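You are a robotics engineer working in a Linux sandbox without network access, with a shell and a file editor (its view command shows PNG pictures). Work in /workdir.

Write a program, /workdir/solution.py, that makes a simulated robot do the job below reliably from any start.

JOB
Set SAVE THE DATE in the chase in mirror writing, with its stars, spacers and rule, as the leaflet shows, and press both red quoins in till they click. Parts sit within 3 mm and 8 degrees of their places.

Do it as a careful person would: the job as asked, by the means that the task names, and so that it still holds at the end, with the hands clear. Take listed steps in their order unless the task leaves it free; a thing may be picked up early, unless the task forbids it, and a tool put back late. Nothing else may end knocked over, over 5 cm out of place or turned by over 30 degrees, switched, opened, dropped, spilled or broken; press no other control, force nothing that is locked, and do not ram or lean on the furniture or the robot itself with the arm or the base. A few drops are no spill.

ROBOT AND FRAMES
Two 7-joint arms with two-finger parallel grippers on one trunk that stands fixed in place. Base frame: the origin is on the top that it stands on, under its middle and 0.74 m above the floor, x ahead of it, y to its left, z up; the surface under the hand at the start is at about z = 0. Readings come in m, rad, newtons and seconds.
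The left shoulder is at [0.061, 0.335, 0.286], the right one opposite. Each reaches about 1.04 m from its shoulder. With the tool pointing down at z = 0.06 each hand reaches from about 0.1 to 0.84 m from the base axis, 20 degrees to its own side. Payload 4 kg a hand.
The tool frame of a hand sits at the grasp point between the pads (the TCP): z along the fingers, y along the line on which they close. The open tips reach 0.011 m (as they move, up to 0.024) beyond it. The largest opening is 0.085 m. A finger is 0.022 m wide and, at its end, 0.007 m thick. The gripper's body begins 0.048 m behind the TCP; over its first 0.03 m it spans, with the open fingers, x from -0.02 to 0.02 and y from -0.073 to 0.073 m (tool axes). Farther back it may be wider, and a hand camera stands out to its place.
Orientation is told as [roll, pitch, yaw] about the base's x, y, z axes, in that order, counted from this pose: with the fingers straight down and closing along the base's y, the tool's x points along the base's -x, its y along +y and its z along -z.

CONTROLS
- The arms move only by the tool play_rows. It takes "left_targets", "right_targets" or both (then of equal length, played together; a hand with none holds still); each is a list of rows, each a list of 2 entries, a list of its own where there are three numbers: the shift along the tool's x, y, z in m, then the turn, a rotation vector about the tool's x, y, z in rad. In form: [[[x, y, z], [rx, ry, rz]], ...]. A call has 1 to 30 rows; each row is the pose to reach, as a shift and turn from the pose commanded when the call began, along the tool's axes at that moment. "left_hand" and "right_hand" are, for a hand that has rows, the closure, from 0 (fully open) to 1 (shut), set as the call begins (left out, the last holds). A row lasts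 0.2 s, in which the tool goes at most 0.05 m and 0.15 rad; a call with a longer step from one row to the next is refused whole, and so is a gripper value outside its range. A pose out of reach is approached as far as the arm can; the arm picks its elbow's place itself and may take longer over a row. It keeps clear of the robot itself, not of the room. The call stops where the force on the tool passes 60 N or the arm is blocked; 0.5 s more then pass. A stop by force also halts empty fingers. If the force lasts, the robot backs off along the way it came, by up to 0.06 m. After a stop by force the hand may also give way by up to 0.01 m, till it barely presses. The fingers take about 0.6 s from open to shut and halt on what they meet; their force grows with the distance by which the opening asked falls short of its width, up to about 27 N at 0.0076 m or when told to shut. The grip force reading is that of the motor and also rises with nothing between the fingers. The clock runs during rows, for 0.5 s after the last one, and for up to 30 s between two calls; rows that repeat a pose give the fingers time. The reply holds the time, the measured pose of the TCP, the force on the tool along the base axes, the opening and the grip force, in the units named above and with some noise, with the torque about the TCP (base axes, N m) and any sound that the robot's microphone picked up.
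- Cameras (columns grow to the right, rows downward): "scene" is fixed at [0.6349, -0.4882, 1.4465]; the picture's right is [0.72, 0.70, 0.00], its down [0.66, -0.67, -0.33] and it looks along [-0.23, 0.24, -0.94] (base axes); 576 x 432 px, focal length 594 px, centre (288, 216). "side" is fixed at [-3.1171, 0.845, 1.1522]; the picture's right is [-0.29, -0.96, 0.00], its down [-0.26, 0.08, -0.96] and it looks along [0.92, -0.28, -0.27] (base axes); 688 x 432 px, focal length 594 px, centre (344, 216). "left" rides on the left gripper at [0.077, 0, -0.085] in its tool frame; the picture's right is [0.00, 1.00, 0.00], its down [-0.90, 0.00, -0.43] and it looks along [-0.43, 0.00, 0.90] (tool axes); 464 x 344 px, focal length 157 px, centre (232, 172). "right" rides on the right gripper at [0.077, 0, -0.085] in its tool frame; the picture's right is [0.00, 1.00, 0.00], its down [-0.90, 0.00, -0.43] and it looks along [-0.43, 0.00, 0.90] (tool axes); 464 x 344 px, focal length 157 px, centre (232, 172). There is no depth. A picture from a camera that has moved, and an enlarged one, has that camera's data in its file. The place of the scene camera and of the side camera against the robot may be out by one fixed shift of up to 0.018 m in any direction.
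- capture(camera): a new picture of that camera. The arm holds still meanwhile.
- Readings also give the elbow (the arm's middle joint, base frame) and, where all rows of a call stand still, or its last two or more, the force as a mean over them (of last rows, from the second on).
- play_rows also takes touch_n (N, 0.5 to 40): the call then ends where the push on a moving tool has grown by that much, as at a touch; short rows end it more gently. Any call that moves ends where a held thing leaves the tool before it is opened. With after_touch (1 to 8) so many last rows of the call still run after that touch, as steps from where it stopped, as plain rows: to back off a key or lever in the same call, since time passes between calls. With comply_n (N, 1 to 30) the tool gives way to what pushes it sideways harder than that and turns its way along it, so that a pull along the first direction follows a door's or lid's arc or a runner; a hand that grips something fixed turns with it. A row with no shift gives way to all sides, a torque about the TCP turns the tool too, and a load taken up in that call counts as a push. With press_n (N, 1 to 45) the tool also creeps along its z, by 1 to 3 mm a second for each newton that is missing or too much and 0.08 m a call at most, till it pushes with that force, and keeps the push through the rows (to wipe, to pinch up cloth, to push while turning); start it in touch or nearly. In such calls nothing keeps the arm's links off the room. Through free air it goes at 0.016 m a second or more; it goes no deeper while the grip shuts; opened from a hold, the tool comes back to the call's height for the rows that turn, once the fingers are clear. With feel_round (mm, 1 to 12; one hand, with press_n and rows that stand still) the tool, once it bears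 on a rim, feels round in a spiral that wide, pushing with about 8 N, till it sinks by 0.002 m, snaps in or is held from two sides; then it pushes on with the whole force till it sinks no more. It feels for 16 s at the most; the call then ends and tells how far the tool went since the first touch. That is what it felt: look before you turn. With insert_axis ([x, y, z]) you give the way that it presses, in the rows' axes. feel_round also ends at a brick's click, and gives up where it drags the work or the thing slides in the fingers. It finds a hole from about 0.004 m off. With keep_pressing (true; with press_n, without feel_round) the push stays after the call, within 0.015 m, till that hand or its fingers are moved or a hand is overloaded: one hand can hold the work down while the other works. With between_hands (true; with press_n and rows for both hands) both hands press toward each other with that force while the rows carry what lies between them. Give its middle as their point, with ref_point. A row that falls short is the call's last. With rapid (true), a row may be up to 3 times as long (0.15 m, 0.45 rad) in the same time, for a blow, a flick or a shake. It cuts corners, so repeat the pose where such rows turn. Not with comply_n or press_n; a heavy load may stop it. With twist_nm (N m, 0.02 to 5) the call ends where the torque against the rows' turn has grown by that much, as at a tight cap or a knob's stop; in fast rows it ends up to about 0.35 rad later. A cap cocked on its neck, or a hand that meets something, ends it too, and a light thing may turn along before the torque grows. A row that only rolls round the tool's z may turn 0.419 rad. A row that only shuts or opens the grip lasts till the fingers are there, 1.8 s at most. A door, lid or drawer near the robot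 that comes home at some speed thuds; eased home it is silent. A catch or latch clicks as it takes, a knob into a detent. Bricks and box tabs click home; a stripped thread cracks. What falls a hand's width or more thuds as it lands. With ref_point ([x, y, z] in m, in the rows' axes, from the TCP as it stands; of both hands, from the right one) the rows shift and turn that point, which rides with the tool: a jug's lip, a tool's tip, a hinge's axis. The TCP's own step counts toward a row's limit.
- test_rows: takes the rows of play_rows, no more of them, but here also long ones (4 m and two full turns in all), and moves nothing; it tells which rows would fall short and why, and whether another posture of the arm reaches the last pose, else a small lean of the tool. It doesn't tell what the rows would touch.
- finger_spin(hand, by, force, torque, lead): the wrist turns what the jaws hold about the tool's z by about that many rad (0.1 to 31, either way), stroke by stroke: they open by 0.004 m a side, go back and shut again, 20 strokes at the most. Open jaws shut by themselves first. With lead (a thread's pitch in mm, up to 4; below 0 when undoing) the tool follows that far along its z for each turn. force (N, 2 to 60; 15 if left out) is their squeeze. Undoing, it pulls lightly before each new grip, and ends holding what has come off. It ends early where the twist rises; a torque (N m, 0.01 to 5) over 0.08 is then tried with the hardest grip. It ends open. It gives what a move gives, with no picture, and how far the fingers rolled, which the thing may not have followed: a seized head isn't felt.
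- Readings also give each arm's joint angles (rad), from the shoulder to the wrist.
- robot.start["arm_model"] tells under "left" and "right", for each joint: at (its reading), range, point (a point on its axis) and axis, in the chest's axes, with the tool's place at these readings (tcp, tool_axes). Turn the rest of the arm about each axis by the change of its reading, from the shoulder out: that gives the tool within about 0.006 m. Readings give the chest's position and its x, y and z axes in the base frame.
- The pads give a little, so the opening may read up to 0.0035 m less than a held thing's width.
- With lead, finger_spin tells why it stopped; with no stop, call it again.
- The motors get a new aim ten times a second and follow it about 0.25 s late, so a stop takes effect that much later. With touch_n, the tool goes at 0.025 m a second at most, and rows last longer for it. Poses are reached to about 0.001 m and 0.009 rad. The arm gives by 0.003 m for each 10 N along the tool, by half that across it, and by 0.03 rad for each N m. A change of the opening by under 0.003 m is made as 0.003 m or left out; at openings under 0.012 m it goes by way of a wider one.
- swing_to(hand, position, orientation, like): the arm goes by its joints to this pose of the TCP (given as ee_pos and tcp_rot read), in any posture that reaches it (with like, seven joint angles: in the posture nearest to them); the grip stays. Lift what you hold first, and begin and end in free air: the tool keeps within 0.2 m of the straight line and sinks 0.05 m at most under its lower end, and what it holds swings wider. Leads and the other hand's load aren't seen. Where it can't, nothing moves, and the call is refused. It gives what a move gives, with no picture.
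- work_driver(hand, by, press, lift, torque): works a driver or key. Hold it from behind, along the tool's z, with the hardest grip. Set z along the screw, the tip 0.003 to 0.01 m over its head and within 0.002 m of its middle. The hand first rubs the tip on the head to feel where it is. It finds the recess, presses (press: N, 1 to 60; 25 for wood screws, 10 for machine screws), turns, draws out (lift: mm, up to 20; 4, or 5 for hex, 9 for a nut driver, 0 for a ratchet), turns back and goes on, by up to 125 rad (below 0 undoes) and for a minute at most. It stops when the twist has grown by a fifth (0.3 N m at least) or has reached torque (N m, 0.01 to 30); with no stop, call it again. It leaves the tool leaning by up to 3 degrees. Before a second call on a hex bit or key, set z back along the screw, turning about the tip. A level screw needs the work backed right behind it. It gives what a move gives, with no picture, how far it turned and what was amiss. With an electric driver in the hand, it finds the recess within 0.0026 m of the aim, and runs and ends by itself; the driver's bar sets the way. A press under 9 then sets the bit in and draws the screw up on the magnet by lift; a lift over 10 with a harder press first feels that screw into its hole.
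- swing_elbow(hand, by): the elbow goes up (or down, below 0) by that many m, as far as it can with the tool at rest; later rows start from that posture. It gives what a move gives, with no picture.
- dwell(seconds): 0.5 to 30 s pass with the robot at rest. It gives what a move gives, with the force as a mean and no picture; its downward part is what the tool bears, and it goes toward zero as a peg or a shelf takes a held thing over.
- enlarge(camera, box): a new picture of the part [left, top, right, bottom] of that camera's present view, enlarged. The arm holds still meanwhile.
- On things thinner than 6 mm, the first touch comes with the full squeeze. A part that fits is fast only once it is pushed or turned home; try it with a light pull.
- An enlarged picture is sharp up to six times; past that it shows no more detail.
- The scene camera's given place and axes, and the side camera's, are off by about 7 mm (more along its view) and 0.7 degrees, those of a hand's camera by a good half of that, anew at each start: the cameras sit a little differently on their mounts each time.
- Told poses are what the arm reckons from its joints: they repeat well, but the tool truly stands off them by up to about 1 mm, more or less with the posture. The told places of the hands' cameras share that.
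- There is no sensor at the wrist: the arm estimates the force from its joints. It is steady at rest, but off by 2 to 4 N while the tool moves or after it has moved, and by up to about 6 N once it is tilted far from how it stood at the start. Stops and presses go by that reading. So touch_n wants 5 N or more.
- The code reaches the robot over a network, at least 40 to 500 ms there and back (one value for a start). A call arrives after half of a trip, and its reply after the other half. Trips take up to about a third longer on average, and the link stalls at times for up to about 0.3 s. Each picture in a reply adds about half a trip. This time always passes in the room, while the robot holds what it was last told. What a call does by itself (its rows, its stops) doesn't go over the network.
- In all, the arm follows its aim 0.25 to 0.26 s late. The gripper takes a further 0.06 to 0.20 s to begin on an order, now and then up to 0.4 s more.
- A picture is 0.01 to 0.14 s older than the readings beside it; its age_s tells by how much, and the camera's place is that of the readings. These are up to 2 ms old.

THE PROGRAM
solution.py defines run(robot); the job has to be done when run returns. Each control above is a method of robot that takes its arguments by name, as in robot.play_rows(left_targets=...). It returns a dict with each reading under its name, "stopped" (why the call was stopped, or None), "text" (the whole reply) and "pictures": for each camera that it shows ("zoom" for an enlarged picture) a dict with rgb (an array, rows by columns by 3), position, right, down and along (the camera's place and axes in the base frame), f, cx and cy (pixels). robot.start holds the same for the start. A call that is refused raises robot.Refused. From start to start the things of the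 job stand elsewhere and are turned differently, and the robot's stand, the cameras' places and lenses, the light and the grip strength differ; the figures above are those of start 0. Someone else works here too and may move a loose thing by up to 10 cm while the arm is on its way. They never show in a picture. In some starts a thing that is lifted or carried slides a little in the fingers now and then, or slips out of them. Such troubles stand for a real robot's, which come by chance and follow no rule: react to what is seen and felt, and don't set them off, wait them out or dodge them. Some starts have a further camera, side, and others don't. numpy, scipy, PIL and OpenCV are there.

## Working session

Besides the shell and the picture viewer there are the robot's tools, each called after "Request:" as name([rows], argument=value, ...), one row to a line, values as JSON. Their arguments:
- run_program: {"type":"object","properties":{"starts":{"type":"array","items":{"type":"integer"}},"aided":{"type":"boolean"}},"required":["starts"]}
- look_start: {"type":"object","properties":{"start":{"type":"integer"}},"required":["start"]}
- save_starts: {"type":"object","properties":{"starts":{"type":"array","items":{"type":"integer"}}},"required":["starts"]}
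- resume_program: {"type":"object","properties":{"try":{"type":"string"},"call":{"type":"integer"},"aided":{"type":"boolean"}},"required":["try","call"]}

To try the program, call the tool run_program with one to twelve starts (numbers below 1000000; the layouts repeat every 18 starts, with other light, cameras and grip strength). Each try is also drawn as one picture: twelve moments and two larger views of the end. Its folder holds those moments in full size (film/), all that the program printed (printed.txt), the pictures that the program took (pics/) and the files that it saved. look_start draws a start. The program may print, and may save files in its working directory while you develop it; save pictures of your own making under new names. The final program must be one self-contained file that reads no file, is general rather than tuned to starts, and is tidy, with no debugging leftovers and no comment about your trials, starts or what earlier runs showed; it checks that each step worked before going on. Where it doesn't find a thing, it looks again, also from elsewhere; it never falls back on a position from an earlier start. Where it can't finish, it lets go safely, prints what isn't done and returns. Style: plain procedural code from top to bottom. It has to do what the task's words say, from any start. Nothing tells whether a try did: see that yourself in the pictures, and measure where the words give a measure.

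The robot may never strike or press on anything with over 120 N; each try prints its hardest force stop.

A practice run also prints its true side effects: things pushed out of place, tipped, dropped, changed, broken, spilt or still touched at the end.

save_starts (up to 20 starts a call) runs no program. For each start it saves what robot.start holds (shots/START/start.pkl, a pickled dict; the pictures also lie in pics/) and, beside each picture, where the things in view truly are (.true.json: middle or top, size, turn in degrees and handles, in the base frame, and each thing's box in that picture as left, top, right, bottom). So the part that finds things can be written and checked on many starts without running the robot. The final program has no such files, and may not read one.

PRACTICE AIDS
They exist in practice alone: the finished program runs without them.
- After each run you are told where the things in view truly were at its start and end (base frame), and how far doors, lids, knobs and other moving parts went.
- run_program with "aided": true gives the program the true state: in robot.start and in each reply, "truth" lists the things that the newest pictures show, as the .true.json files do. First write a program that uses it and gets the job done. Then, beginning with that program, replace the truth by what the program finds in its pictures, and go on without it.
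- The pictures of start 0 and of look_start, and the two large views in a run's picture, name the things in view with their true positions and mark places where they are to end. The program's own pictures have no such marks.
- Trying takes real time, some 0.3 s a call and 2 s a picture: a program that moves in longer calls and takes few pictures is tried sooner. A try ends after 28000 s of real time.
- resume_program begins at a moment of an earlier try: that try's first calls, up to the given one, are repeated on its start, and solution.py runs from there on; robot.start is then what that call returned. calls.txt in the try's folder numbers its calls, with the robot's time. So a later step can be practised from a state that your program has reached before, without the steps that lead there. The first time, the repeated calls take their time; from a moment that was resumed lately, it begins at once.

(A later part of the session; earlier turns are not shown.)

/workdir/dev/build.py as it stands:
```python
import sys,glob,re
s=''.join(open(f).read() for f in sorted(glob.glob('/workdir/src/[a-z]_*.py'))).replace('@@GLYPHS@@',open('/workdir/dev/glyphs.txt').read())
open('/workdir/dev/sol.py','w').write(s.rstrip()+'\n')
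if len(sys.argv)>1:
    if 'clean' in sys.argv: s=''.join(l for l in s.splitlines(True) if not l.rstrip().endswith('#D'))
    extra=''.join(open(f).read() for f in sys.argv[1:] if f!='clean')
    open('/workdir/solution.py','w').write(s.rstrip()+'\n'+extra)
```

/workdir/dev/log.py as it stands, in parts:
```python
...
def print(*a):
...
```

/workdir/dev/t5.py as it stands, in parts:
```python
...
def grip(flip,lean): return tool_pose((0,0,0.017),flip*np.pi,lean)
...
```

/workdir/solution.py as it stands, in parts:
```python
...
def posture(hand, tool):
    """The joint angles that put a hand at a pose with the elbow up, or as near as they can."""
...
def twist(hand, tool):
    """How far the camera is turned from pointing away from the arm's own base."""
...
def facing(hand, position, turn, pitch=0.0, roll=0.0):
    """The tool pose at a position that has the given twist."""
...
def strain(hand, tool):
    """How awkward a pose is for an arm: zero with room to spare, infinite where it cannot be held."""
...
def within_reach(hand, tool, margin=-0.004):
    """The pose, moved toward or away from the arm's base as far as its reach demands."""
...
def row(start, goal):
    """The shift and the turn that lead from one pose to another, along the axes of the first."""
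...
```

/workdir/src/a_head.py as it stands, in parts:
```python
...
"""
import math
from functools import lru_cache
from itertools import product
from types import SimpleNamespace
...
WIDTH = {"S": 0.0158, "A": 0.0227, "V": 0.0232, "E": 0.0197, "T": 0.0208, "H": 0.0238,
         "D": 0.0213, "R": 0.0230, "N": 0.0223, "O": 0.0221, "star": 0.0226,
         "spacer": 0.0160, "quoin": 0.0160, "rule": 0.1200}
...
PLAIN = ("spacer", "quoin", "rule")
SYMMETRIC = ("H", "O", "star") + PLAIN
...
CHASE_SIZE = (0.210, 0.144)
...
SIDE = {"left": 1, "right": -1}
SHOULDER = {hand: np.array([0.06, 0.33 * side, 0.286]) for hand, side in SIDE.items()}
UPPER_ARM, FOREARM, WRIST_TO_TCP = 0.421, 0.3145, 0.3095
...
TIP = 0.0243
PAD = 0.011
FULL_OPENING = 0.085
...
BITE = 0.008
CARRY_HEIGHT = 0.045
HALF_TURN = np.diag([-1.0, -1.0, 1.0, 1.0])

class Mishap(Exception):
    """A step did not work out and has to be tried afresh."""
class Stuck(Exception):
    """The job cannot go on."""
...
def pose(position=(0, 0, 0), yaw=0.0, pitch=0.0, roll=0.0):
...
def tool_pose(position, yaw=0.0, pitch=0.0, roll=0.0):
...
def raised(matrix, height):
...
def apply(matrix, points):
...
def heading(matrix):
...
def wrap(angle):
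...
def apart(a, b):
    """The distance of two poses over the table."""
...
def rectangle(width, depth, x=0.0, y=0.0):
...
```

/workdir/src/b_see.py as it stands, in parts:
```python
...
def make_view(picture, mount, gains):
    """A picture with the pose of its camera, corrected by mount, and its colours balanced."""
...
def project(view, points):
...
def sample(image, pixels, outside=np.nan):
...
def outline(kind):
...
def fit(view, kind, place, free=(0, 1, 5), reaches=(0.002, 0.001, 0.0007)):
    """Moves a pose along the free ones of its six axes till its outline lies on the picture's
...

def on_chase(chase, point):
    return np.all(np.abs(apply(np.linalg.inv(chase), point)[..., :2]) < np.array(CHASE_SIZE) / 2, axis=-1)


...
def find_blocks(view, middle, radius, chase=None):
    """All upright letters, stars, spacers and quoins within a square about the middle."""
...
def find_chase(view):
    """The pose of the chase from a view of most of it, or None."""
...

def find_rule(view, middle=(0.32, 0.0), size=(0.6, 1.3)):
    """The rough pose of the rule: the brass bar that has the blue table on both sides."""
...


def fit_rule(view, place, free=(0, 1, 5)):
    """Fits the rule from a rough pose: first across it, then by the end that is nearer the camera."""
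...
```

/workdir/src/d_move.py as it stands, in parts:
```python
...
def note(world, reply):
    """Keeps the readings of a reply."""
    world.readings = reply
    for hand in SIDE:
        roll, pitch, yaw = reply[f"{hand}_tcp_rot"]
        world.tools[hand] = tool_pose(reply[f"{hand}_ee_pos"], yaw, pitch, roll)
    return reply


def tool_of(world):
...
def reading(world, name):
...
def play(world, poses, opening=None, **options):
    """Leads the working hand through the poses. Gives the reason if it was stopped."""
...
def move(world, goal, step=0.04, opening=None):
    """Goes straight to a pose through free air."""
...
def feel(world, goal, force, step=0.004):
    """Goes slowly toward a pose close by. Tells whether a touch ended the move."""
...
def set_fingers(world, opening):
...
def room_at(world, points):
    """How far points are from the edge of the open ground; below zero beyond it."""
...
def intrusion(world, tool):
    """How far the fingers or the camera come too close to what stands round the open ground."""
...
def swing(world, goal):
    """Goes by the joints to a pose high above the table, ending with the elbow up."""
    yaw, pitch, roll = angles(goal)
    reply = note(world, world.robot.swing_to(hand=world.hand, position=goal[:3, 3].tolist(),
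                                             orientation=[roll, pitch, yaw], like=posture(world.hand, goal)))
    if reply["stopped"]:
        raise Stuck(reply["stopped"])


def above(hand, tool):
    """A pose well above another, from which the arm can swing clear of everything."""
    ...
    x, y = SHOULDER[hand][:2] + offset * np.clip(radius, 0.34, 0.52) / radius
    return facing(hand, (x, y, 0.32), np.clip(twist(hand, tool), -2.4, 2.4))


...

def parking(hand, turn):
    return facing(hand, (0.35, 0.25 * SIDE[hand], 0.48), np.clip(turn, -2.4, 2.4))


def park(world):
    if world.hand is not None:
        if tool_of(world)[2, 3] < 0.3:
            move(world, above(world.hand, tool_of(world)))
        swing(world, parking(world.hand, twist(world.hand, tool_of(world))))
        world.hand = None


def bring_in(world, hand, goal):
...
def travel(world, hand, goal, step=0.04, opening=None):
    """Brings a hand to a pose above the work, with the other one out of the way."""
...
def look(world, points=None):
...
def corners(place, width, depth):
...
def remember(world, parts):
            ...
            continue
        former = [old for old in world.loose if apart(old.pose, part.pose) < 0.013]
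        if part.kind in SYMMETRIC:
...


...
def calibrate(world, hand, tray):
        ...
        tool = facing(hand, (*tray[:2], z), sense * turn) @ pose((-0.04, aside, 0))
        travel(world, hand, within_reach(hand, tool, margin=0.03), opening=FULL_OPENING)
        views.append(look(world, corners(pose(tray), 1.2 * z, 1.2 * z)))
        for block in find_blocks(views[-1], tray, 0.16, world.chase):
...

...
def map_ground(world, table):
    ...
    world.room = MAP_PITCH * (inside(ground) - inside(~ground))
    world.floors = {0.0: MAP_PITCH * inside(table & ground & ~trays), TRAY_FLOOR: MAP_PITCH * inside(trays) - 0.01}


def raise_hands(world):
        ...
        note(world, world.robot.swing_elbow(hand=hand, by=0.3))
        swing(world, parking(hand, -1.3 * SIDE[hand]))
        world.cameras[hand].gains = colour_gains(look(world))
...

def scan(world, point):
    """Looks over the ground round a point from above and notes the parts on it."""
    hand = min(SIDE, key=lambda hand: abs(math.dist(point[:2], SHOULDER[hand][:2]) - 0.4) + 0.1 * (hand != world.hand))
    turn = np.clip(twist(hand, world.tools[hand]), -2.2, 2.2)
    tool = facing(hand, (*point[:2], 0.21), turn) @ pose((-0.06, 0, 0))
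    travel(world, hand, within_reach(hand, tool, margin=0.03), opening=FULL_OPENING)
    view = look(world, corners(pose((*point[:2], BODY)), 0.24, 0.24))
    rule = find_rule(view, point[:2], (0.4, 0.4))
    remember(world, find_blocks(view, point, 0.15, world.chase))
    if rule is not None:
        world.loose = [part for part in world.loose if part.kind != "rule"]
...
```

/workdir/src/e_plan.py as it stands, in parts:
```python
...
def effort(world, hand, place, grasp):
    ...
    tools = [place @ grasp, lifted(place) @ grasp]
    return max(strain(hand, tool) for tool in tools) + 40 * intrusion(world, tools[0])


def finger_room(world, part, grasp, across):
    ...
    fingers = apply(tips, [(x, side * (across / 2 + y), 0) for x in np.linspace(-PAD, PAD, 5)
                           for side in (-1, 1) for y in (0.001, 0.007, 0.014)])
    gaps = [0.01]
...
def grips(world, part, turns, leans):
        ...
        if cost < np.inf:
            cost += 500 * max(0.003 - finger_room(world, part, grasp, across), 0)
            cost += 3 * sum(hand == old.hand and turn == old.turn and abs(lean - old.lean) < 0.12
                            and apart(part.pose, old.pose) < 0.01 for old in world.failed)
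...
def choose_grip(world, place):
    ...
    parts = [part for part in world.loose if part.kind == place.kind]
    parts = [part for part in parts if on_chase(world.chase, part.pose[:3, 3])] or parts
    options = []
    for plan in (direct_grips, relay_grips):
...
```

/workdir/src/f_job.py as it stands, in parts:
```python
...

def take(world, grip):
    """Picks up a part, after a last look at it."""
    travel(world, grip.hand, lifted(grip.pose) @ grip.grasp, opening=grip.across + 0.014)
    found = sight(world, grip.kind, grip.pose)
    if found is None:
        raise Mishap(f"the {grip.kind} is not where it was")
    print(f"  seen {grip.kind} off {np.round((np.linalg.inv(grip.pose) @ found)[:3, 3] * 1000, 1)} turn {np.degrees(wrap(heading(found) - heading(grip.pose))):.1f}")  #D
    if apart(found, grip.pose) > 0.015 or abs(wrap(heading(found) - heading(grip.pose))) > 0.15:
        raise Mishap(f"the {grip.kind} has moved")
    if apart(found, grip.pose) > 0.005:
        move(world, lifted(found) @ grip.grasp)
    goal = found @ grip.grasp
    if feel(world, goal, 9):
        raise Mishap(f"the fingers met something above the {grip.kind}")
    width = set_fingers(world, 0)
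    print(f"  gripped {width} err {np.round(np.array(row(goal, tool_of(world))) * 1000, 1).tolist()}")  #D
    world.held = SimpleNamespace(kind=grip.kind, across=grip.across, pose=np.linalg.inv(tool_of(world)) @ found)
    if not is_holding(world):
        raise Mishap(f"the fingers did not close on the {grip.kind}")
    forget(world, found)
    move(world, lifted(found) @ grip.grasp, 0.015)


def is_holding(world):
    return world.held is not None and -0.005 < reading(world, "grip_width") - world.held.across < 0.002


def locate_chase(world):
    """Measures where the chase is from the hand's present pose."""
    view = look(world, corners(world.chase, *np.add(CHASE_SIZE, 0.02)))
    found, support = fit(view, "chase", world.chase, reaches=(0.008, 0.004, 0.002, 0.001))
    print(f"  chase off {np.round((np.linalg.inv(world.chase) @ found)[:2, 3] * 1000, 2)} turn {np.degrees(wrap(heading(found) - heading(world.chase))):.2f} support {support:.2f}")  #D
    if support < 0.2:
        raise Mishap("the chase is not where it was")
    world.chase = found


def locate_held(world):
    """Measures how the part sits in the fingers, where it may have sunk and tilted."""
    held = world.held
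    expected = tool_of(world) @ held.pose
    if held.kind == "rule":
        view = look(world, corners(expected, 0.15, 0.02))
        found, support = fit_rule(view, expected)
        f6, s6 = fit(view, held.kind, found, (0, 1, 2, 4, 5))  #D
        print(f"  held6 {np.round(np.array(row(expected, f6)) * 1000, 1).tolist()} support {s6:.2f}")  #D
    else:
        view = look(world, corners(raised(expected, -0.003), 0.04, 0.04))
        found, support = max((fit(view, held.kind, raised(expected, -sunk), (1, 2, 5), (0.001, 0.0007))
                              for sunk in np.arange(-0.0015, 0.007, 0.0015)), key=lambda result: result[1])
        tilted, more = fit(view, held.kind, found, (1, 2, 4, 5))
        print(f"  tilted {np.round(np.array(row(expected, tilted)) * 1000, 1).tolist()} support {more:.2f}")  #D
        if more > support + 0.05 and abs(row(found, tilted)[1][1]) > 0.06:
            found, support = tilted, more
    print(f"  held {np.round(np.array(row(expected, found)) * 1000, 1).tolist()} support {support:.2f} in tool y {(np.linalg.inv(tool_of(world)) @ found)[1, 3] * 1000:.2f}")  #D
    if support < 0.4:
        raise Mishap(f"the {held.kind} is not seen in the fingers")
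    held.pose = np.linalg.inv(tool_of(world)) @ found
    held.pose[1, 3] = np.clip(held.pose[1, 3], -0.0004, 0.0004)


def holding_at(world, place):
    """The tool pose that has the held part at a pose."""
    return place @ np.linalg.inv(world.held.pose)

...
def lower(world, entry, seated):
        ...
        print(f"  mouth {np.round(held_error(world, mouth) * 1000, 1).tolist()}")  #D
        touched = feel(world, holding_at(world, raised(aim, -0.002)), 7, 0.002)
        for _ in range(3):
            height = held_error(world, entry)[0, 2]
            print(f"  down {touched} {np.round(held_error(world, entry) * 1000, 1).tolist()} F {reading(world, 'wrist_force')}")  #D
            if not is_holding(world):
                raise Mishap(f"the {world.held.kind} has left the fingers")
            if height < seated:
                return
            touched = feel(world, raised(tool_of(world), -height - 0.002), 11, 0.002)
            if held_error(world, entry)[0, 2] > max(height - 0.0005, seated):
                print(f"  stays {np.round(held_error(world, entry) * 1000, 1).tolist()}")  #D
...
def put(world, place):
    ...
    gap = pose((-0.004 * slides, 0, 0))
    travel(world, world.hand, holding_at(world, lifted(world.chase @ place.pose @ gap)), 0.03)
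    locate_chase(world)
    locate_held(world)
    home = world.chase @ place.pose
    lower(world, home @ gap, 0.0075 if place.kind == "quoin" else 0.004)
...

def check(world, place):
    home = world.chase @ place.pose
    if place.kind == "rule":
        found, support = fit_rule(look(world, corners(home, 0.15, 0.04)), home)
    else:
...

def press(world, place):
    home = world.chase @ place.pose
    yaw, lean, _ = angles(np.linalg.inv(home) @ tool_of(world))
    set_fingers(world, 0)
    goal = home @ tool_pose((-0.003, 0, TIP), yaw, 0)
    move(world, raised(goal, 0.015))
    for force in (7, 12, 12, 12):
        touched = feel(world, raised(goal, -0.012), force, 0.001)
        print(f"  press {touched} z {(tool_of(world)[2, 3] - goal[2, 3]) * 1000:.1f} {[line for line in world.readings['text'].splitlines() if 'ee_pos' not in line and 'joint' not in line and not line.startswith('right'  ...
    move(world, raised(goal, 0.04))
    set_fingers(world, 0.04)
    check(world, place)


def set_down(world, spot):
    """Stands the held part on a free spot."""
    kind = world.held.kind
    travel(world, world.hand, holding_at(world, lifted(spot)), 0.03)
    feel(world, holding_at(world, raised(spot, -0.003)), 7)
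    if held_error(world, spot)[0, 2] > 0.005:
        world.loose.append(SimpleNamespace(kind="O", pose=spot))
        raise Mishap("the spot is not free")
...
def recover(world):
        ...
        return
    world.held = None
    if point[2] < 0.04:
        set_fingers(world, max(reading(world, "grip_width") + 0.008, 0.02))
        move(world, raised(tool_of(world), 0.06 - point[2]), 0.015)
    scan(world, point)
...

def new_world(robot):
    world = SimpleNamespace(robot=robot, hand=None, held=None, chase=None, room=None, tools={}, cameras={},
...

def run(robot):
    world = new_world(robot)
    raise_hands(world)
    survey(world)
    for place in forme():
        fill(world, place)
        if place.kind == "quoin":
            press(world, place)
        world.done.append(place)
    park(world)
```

```bash
cd /workdir && python3 - <<'E'
import re
def sub(path, old, new, count=1):
    s=open(path).read()
    assert old in s, (path, old)
    open(path,'w').write(s.replace(old,new,count))

sub('src/a_head.py','import math\n','import math\nimport re\n')
sub('src/a_head.py','CARRY_HEIGHT = 0.045\n','FINGER_SLACK = 0.005\nCARRY_HEIGHT = 0.045\n')

# ---- seeing
sub('src/b_see.py','''def on_chase(chase, point):
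    return np.all(np.abs(apply(np.linalg.inv(chase), point)[..., :2]) < np.array(CHASE_SIZE) / 2, axis=-1)
''','''def on_chase(chase, point, margin=0.0):
    local = apply(np.linalg.inv(chase), point)[..., :2]
    return np.all(np.abs(local) < np.array(CHASE_SIZE) / 2 + margin, axis=-1)
''')
sub('src/b_see.py','''def find_rule(view''','''def shows_chase(view, place):
    """Whether the view has metal just inside this outline of the chase and table just outside."""
    _, points, tangents = outline("chase")[0]
    inward = 0.003 * np.cross([0, 0, 1], tangents)
    pixels = project(view, apply(place, [points + inward, points - inward]))
    r, _, b = np.moveaxis(sample(cv2.GaussianBlur(view.rgb, (0, 0), 0.7), pixels), -1, 0)
    inside, outside = (b - r) / (b + r + 1)
    edge = (outside - inside > 0.06) & (np.abs(inside) < 0.1)
    ends = np.abs(tangents[:, 1]) > 0.5
    return edge[ends].sum() >= 16 and edge[~ends].sum() >= 80 and (inside > 0.1).sum() < 8


def find_rule(view''')

# ---- moving
sub('src/d_move.py','''    world.readings = reply
''','''    world.readings = reply
    for line in reply["text"].splitlines():
        if not line.startswith(("left", "right", "clock", "chest", "head pan")) and "as much as was asked" not in line:  #D
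            print(("! " if line.startswith("heard") else "  ") + f"{reply['clock']} {line[:200]}")  #D
        for sound in re.findall("snap|click|pop", line) if line.startswith("heard") else []:
            world.clicked = sound != "pop"
''')
sub('src/d_move.py','''    reply = note(world, world.robot.swing_to(hand=world.hand, position=goal[:3, 3].tolist(),
                                             orientation=[roll, pitch, yaw], like=posture(world.hand, goal)))
    if reply["stopped"]:
        raise Stuck(reply["stopped"])
''','''    try:
        reply = world.robot.swing_to(hand=world.hand, position=goal[:3, 3].tolist(),
                                     orientation=[roll, pitch, yaw], like=posture(world.hand, goal))
    except world.robot.Refused as refusal:
        print(f"! swing refused {refusal}")  #D
        move(world, goal)
    else:
        if note(world, reply)["stopped"]:
            raise Mishap(reply["stopped"])
''')
sub('src/d_move.py','''    return facing(hand, (x, y, 0.32), np.clip(twist(hand, tool), -2.4, 2.4))''',
'''    y = SIDE[hand] * max(SIDE[hand] * y, -0.06)
    return facing(hand, (x, y, 0.32), np.clip(twist(hand, tool), -2.4, 2.4))''')
sub('src/d_move.py','''def parking(hand, turn):
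    return facing(hand, (0.35, 0.25 * SIDE[hand], 0.48), np.clip(turn, -2.4, 2.4))


def park(world):
    if world.hand is not None:
        if tool_of(world)[2, 3] < 0.3:
            move(world, above(world.hand, tool_of(world)))
        swing(world, parking(world.hand, twist(world.hand, tool_of(world))))
        world.hand = None
''','''def park(world):
    hand = world.hand
    if hand is not None:
        if tool_of(world)[2, 3] < 0.3:
            move(world, above(hand, tool_of(world)))
        swing(world, facing(hand, world.parking[hand], np.clip(twist(hand, tool_of(world)), -2.4, 2.4)))
        world.hand = None
''')
sub('src/d_move.py','swing(world, parking(hand, -1.3 * SIDE[hand]))','swing(world, facing(hand, world.parking[hand], -1.3 * SIDE[hand]))')
sub('src/d_move.py','''    world.floors = {0.0''','''    for hand, side in SIDE.items():
        for y in (0.30, 0.35, 0.40, 0.45):
            if room_at(world, (0.35, side * y)) > 0.12:
                world.parking[hand] = (0.35, side * y, 0.48)
    world.floors = {0.0''')
sub('src/d_move.py','''        former = [old for old''','''        if any(part.kind == kind and apart(part.pose, place) < 0.006 for kind, place in world.mirages):
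            continue
        if part.kind == "spacer" != world.lost and on_chase(world.chase, part.pose[:3, 3], 0.02):
            continue
        former = [old for old''')
sub('src/d_move.py','''        travel(world, hand, within_reach(hand, tool, margin=0.03), opening=FULL_OPENING)
        views.append(''','''        with suppress(Mishap):
            travel(world, hand, within_reach(hand, tool, margin=0.03), opening=FULL_OPENING)
        views.append(''')
sub('src/a_head.py','from functools','from contextlib import suppress\nfrom functools')
sub('src/d_move.py','''    remember(world, find_blocks(view, point, 0.15, world.chase))
''','''    world.loose = [part for part in world.loose if part.kind in SYMMETRIC or math.dist(part.pose[:2, 3], point[:2]) > 0.08]
    remember(world, find_blocks(view, point, 0.15, world.chase))
''')

# ---- planning
sub('src/e_plan.py','''    return max(strain(hand, tool) for tool in tools) + 40 * intrusion(world, tools[0])
''','''    idle = world.parking["left" if hand == "right" else "right"]
    gap = math.dist(apply(tools[0], (0, 0, -WRIST_TO_TCP))[:2], idle[:2])
    crowding = 10 * max(0.3 - gap, 0) + 200 * max(0.16 - gap, 0)
    return max(strain(hand, tool) for tool in tools) + 40 * intrusion(world, tools[0]) + crowding
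''')
sub('src/e_plan.py','for y in (0.001, 0.007, 0.014)])','for y in np.linspace(0, FINGER_SLACK + 0.008, 4)])')
sub('src/e_plan.py','''            cost += 500 * max(0.003 - finger_room(world, part, grasp, across), 0)
''','''            room = finger_room(world, part, grasp, across)
            cost += 500 * max(0.003 - room, 0) + 10 * (room < 0.0007) - 4 * on_chase(world.chase, part.pose[:3, 3])
''')
sub('src/e_plan.py','''    parts = [part for part in parts if on_chase(world.chase, part.pose[:3, 3])] or parts
''','')
open('src/e_plan.py','a').write('''def pressing_pose(world, home):
    """The hand and the pose in which its shut fingertips rest on a quoin, clear of the type."""
    options = []
    for hand, turn, lean in product(SIDE, np.arange(4) * np.pi / 2, np.linspace(-0.35, 0.35, 15)):
        tips = tool_pose((0, 0, 0), turn, lean)
        points = apply(tips, np.c_[rectangle(2 * PAD, 0.014), np.zeros(4)])
        lowest = points[points[:, 2] < points[:, 2].min() + 0.001].mean(axis=0)
        grasp = pose(-lowest - [max((points - lowest)[:, 0].max() - 0.0055, 0), 0, 0]) @ tips @ pose((0, 0, -TIP))
        change = 1 if hand != world.hand else 0.2 * abs(twist(hand, home @ grasp) - twist(hand, tool_of(world)))
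        options.append((effort(world, hand, home, grasp) + 15 * abs(lean) + change, hand, home @ grasp))
    return min(options, key=lambda option: option[0])[1:]


''')

# ---- handling
s=open('src/f_job.py').read()
def cut(s,name,new):
    m=re.search(r'^def '+name+r'\(.*?(?=^def |\Z)',s,re.S|re.M); assert m,name
    return s[:m.start()]+new.lstrip('\n')+'\n\n'+s[m.end():]
s=cut(s,'take','''
def take(world, grip):
    """Picks up a part, after a last look at it."""
    travel(world, grip.hand, lifted(grip.pose) @ grip.grasp, opening=grip.across + 2 * FINGER_SLACK)
    found = sight(world, grip.kind, grip.pose)
    if found is None:
        world.mirages.append((grip.kind, grip.pose))
        raise Mishap(f"the {grip.kind} is not where it was")
    print(f"  seen {grip.kind} off {np.round((np.linalg.inv(grip.pose) @ found)[:3, 3] * 1000, 1)} turn {np.degrees(wrap(heading(found) - heading(grip.pose))):.1f}")  #D
    if apart(found, grip.pose) > 0.015 or abs(wrap(heading(found) - heading(grip.pose))) > 0.15:
        raise Mishap(f"the {grip.kind} has moved")
    if apart(found, grip.pose) > 0.003:
        move(world, lifted(found) @ grip.grasp)
    goal = found @ grip.grasp
    if feel(world, goal, 9) or tool_of(world)[2, 3] > goal[2, 3] + 0.003:
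        move(world, lifted(found) @ grip.grasp, 0.015)
        raise Mishap(f"the fingers met something above the {grip.kind}")
    width = set_fingers(world, 0)
    print(f"  gripped {width} err {np.round(np.array(row(goal, tool_of(world))) * 1000, 1).tolist()}")  #D
    world.held = SimpleNamespace(kind=grip.kind, across=grip.across, pose=np.linalg.inv(tool_of(world)) @ found)
    world.held.pose[1, 3] = np.median(world.centres[grip.hand] or 0)
    if not is_holding(world):
        raise Mishap(f"the fingers did not close on the {grip.kind}")
    forget(world, found)
    move(world, lifted(found) @ grip.grasp, 0.015)
''')
s=cut(s,'locate_chase','''
def locate_chase(world):
    """Measures where the chase is, from higher up if it is not seen where it was."""
    def fitted(guess):
        view = look(world, corners(guess, *np.add(CHASE_SIZE, 0.02)))
        return view, fit(view, "chase", guess, reaches=(0.008, 0.004, 0.002, 0.001))[0]

    view, found = fitted(world.chase)
    print(f"  chase off {np.round((np.linalg.inv(world.chase) @ found)[:2, 3] * 1000, 2)} turn {np.degrees(wrap(heading(found) - heading(world.chase))):.2f}")  #D
    if not shows_chase(view, found):
        start = tool_of(world)
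        move(world, above(world.hand, raised(start, 0)), 0.03)
        found = find_chase(look(world))
        print(f"! chase doubted {None if found is None else np.round(row(world.chase, found), 4).tolist()}")  #D
        if found is None:
            raise Mishap("the chase is not to be seen")
        world.chase = found
        move(world, start, 0.03)
        found = fitted(found)[1]
    world.chase = found
''')
s=cut(s,'locate_held','''
def locate_held(world):
    """Measures how the part sits in the fingers, where it may have sunk and tilted."""
    held, centres = world.held, world.centres[world.hand]
    expected = tool_of(world) @ held.pose
    if held.kind == "rule":
        found, support = fit_rule(look(world, corners(expected, 0.15, 0.02)), expected)
    else:
        view = look(world, corners(raised(expected, -0.003), 0.04, 0.04))
        starts = [raised(expected, -sunk) @ pose((0, aside, 0)) for sunk in np.arange(-0.0015, 0.007, 0.0015)
                  for aside in ((0,) if centres else (-0.001, 0, 0.001))]
        found, support = max((fit(view, held.kind, start, (1, 2, 5), (0.001, 0.0007)) for start in starts),
                             key=lambda result: result[1])
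        if held.kind not in PLAIN:
            tilted, more = fit(view, held.kind, found, (0, 1, 2, 4, 5))
            print(f"  tilted {np.round(np.array(row(expected, tilted)) * 1000, 1).tolist()} support {more:.2f}")  #D
            if more > support + 0.08 and abs(row(found, tilted)[1][1]) > 0.06:
                found, support = tilted, more
    print(f"  held {np.round(np.array(row(expected, found)) * 1000, 1).tolist()} support {support:.2f} in tool y {(np.linalg.inv(tool_of(world)) @ found)[1, 3] * 1000:.2f}")  #D
    if not is_holding(world) or (support < 0.4 and held.kind not in PLAIN):
        raise Mishap(f"the {held.kind} is not seen in the fingers")
    if support >= 0.4:
        held.pose = np.linalg.inv(tool_of(world)) @ found
        if held.kind not in PLAIN:
            centres.append(held.pose[1, 3])
        held.pose[1, 3] = np.median(centres[-3:] or held.pose[1, 3])
''')
s=s.replace('holding_at(world, raised(aim, -0.002)), 7, 0.002)','holding_at(world, raised(aim, -0.005)), 7, 0.002)')
s=s.replace('raised(tool_of(world), -height - 0.002), 11, 0.002)','raised(tool_of(world), -height - 0.005), 11, 0.002)')
s=s.replace('''    travel(world, world.hand, holding_at(world, lifted(world.chase @ place.pose @ gap)), 0.03)
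    locate_chase(world)
    locate_held(world)
''','''    for _ in range(3):
        former = world.chase
        travel(world, world.hand, holding_at(world, lifted(former @ place.pose @ gap)), 0.03)
        locate_chase(world)
        if apart(former @ place.pose, world.chase @ place.pose) < 0.008:
            break
    locate_held(world)
    world.clicked = False
''')
s=cut(s,'check','''
def stands_at(view, kind, home):
    """Whether the view shows a part in its place."""
    found, support = fit_rule(view, home) if kind == "rule" else fit(view, kind, home)
    print(f"  check {kind} {np.round(np.array(row(home, found)) * 1000, 1).tolist()} support {support:.2f}")  #D
    shift, turn = np.abs(row(home, found))
    return support > (0.35 if kind in PLAIN else 0.55) and shift.max() < 0.0025 and turn[2] < 0.1


def check(world, place):
    """Looks whether a part stands in its place, a second time from higher up if need be."""
    for rise in (0, 0.04):
        if rise:
            move(world, within_reach(world.hand, raised(tool_of(world), rise), 0.01), opening=0.06)
            locate_chase(world)
        home = world.chase @ place.pose
        if stands_at(look(world, corners(home, WIDTH[place.kind] + 0.035, 0.05)), place.kind, home):
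            return
    world.lost = place.kind
    raise Mishap(f"the {place.kind} is not seen in its place")
''')
s=cut(s,'press','''
def press(world, place):
    """Presses a quoin in with the shut fingertips, harder each time, till it clicks."""
    hand, goal = pressing_pose(world, world.chase @ place.pose)
    if hand != world.hand:
        travel(world, hand, raised(goal, 0.04), opening=0.04)
        locate_chase(world)
        hand, goal = pressing_pose(world, world.chase @ place.pose)
    travel(world, hand, raised(goal, 0.04), opening=0)
    for force in (22, 30, 38):
        move(world, raised(goal, 0.01))
        heights = [*np.arange(0.008, -0.0005 * force - 0.006, -0.0015), -0.01, 0.01]
        play(world, [raised(goal, height) for height in heights], touch_n=force, after_touch=2)
        print(f"  press {force} z {(tool_of(world)[2, 3] - goal[2, 3]) * 1000:.1f} clicked {world.clicked}")  #D
        if world.clicked:
            break
    move(world, raised(goal, 0.03))
    set_fingers(world, 0.04)
    if not world.clicked:
        raise Mishap("the quoin does not click")
''')
s=s.replace('if held_error(world, spot)[0, 2] > 0.005:','if held_error(world, spot)[0, 2] > 0.008:').replace('raised(spot, -0.003)), 7)','raised(spot, -0.005)), 7)')
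s=s.replace('''    world.held = None
    if point[2] < 0.04:
        set_fingers(world, max(reading(world, "grip_width") + 0.008, 0.02))
''','''    if world.held is not None:
        world.lost, world.held = world.held.kind, None
    if point[2] < 0.035:
        set_fingers(world, max(reading(world, "grip_width") + 0.008, 0.02))
''')
s=s.replace('''            check(world, place)
            world.failed = []
            return
''','''            if place.kind == "quoin":
                press(world, place)
            check(world, place)
            world.done.append(place)
            world.failed, world.mirages, world.lost = [], [], None
            return
''')
s=cut(s,'new_world','''
def review(world):
    """Looks over the forme from above. Gives the places that are not filled as they should be."""
    doubtful = world.done
    for x in (0.04, -0.04, 0):
        if doubtful:
            hover(world, apply(world.chase, (x, 0, 0)), 0.16)
            locate_chase(world)
            view = look(world, corners(world.chase, *CHASE_SIZE))
            doubtful = [place for place in doubtful if not stands_at(view, place.kind, world.chase @ place.pose)]
    return doubtful


def withdraw(world):
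    """Puts down what is still held and takes the hands clear of the work."""
    for _ in range(3):
        with suppress(Mishap, Stuck, world.robot.Refused):
            if is_holding(world):
                recover(world)
            if world.hand is not None:
                move(world, raised(tool_of(world), max(0.1 - tool_of(world)[2, 3], 0)), 0.015)
            park(world)
            return


def new_world(robot):
    world = SimpleNamespace(robot=robot, hand=None, held=None, lost=None, chase=None, room=None, clicked=False,
                            tools={}, cameras={}, trays=[], loose=[], done=[], failed=[], mirages=[],
                            centres={hand: [] for hand in SIDE},
                            parking={hand: (0.35, 0.25 * side, 0.48) for hand, side in SIDE.items()})
    note(world, robot.start)
    for hand in SIDE:
        camera = make_view(robot.start["pictures"][hand], np.eye(4), 1)
        camera.on_tool = np.linalg.inv(world.tools[hand]) @ camera.told
        camera.size = np.array(camera.rgb.shape[1::-1])
        camera.mount, camera.gains = np.eye(4), 1
        world.cameras[hand] = camera
    return world
''')
s=cut(s,'run','''
def run(robot):
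    world = new_world(robot)
    places, amiss = forme(), []
    try:
        raise_hands(world)
        survey(world)
        for place in places:
            fill(world, place)
        amiss = review(world)
    except (Mishap, Stuck, robot.Refused) as reason:
        print(f"Not done, or not checked: {reason}")
    withdraw(world)
    for place in amiss + places[len(world.done):]:
        print(f"Not done: the {place.kind} at {np.round(place.pose[:2, 3], 3)} in the chase")
''')
open('src/f_job.py','w').write(s)

sub('src/d_move.py','''def scan(world, point):
    """Looks over the ground round a point from above and notes the parts on it."""
    hand = min(SIDE, key=lambda hand: abs(math.dist(point[:2], SHOULDER[hand][:2]) - 0.4) + 0.1 * (hand != world.hand))
    turn = np.clip(twist(hand, world.tools[hand]), -2.2, 2.2)
    tool = facing(hand, (*point[:2], 0.21), turn) @ pose((-0.06, 0, 0))
    travel(world, hand, within_reach(hand, tool, margin=0.03), opening=FULL_OPENING)
''','''def hover(world, point, height):
    """Brings the camera of the handier arm over a point."""
    def tool(hand):
        turn = np.clip(twist(hand, world.tools[hand]), -2.2, 2.2)
        return within_reach(hand, facing(hand, (*point[:2], height), turn) @ pose((-0.3 * height, 0, 0)), 0.03)

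    hand = min(SIDE, key=lambda hand: abs(math.dist(point[:2], SHOULDER[hand][:2]) - 0.4) + 0.1 * (hand != world.hand)
               + max(-SIDE[hand] * point[1] - 0.1, 0))
    travel(world, hand, tool(hand), opening=FULL_OPENING)


def scan(world, point):
    """Looks over the ground round a point from above and notes the parts on it."""
    hover(world, point, 0.21)
''')
E
python3 dev/build.py dev/log.py && python3 -m pyflakes solution.py 2>/dev/null | head; python3 -c "import ast;ast.parse(open('/workdir/solution.py').read())"
```

```text
(no output)
```

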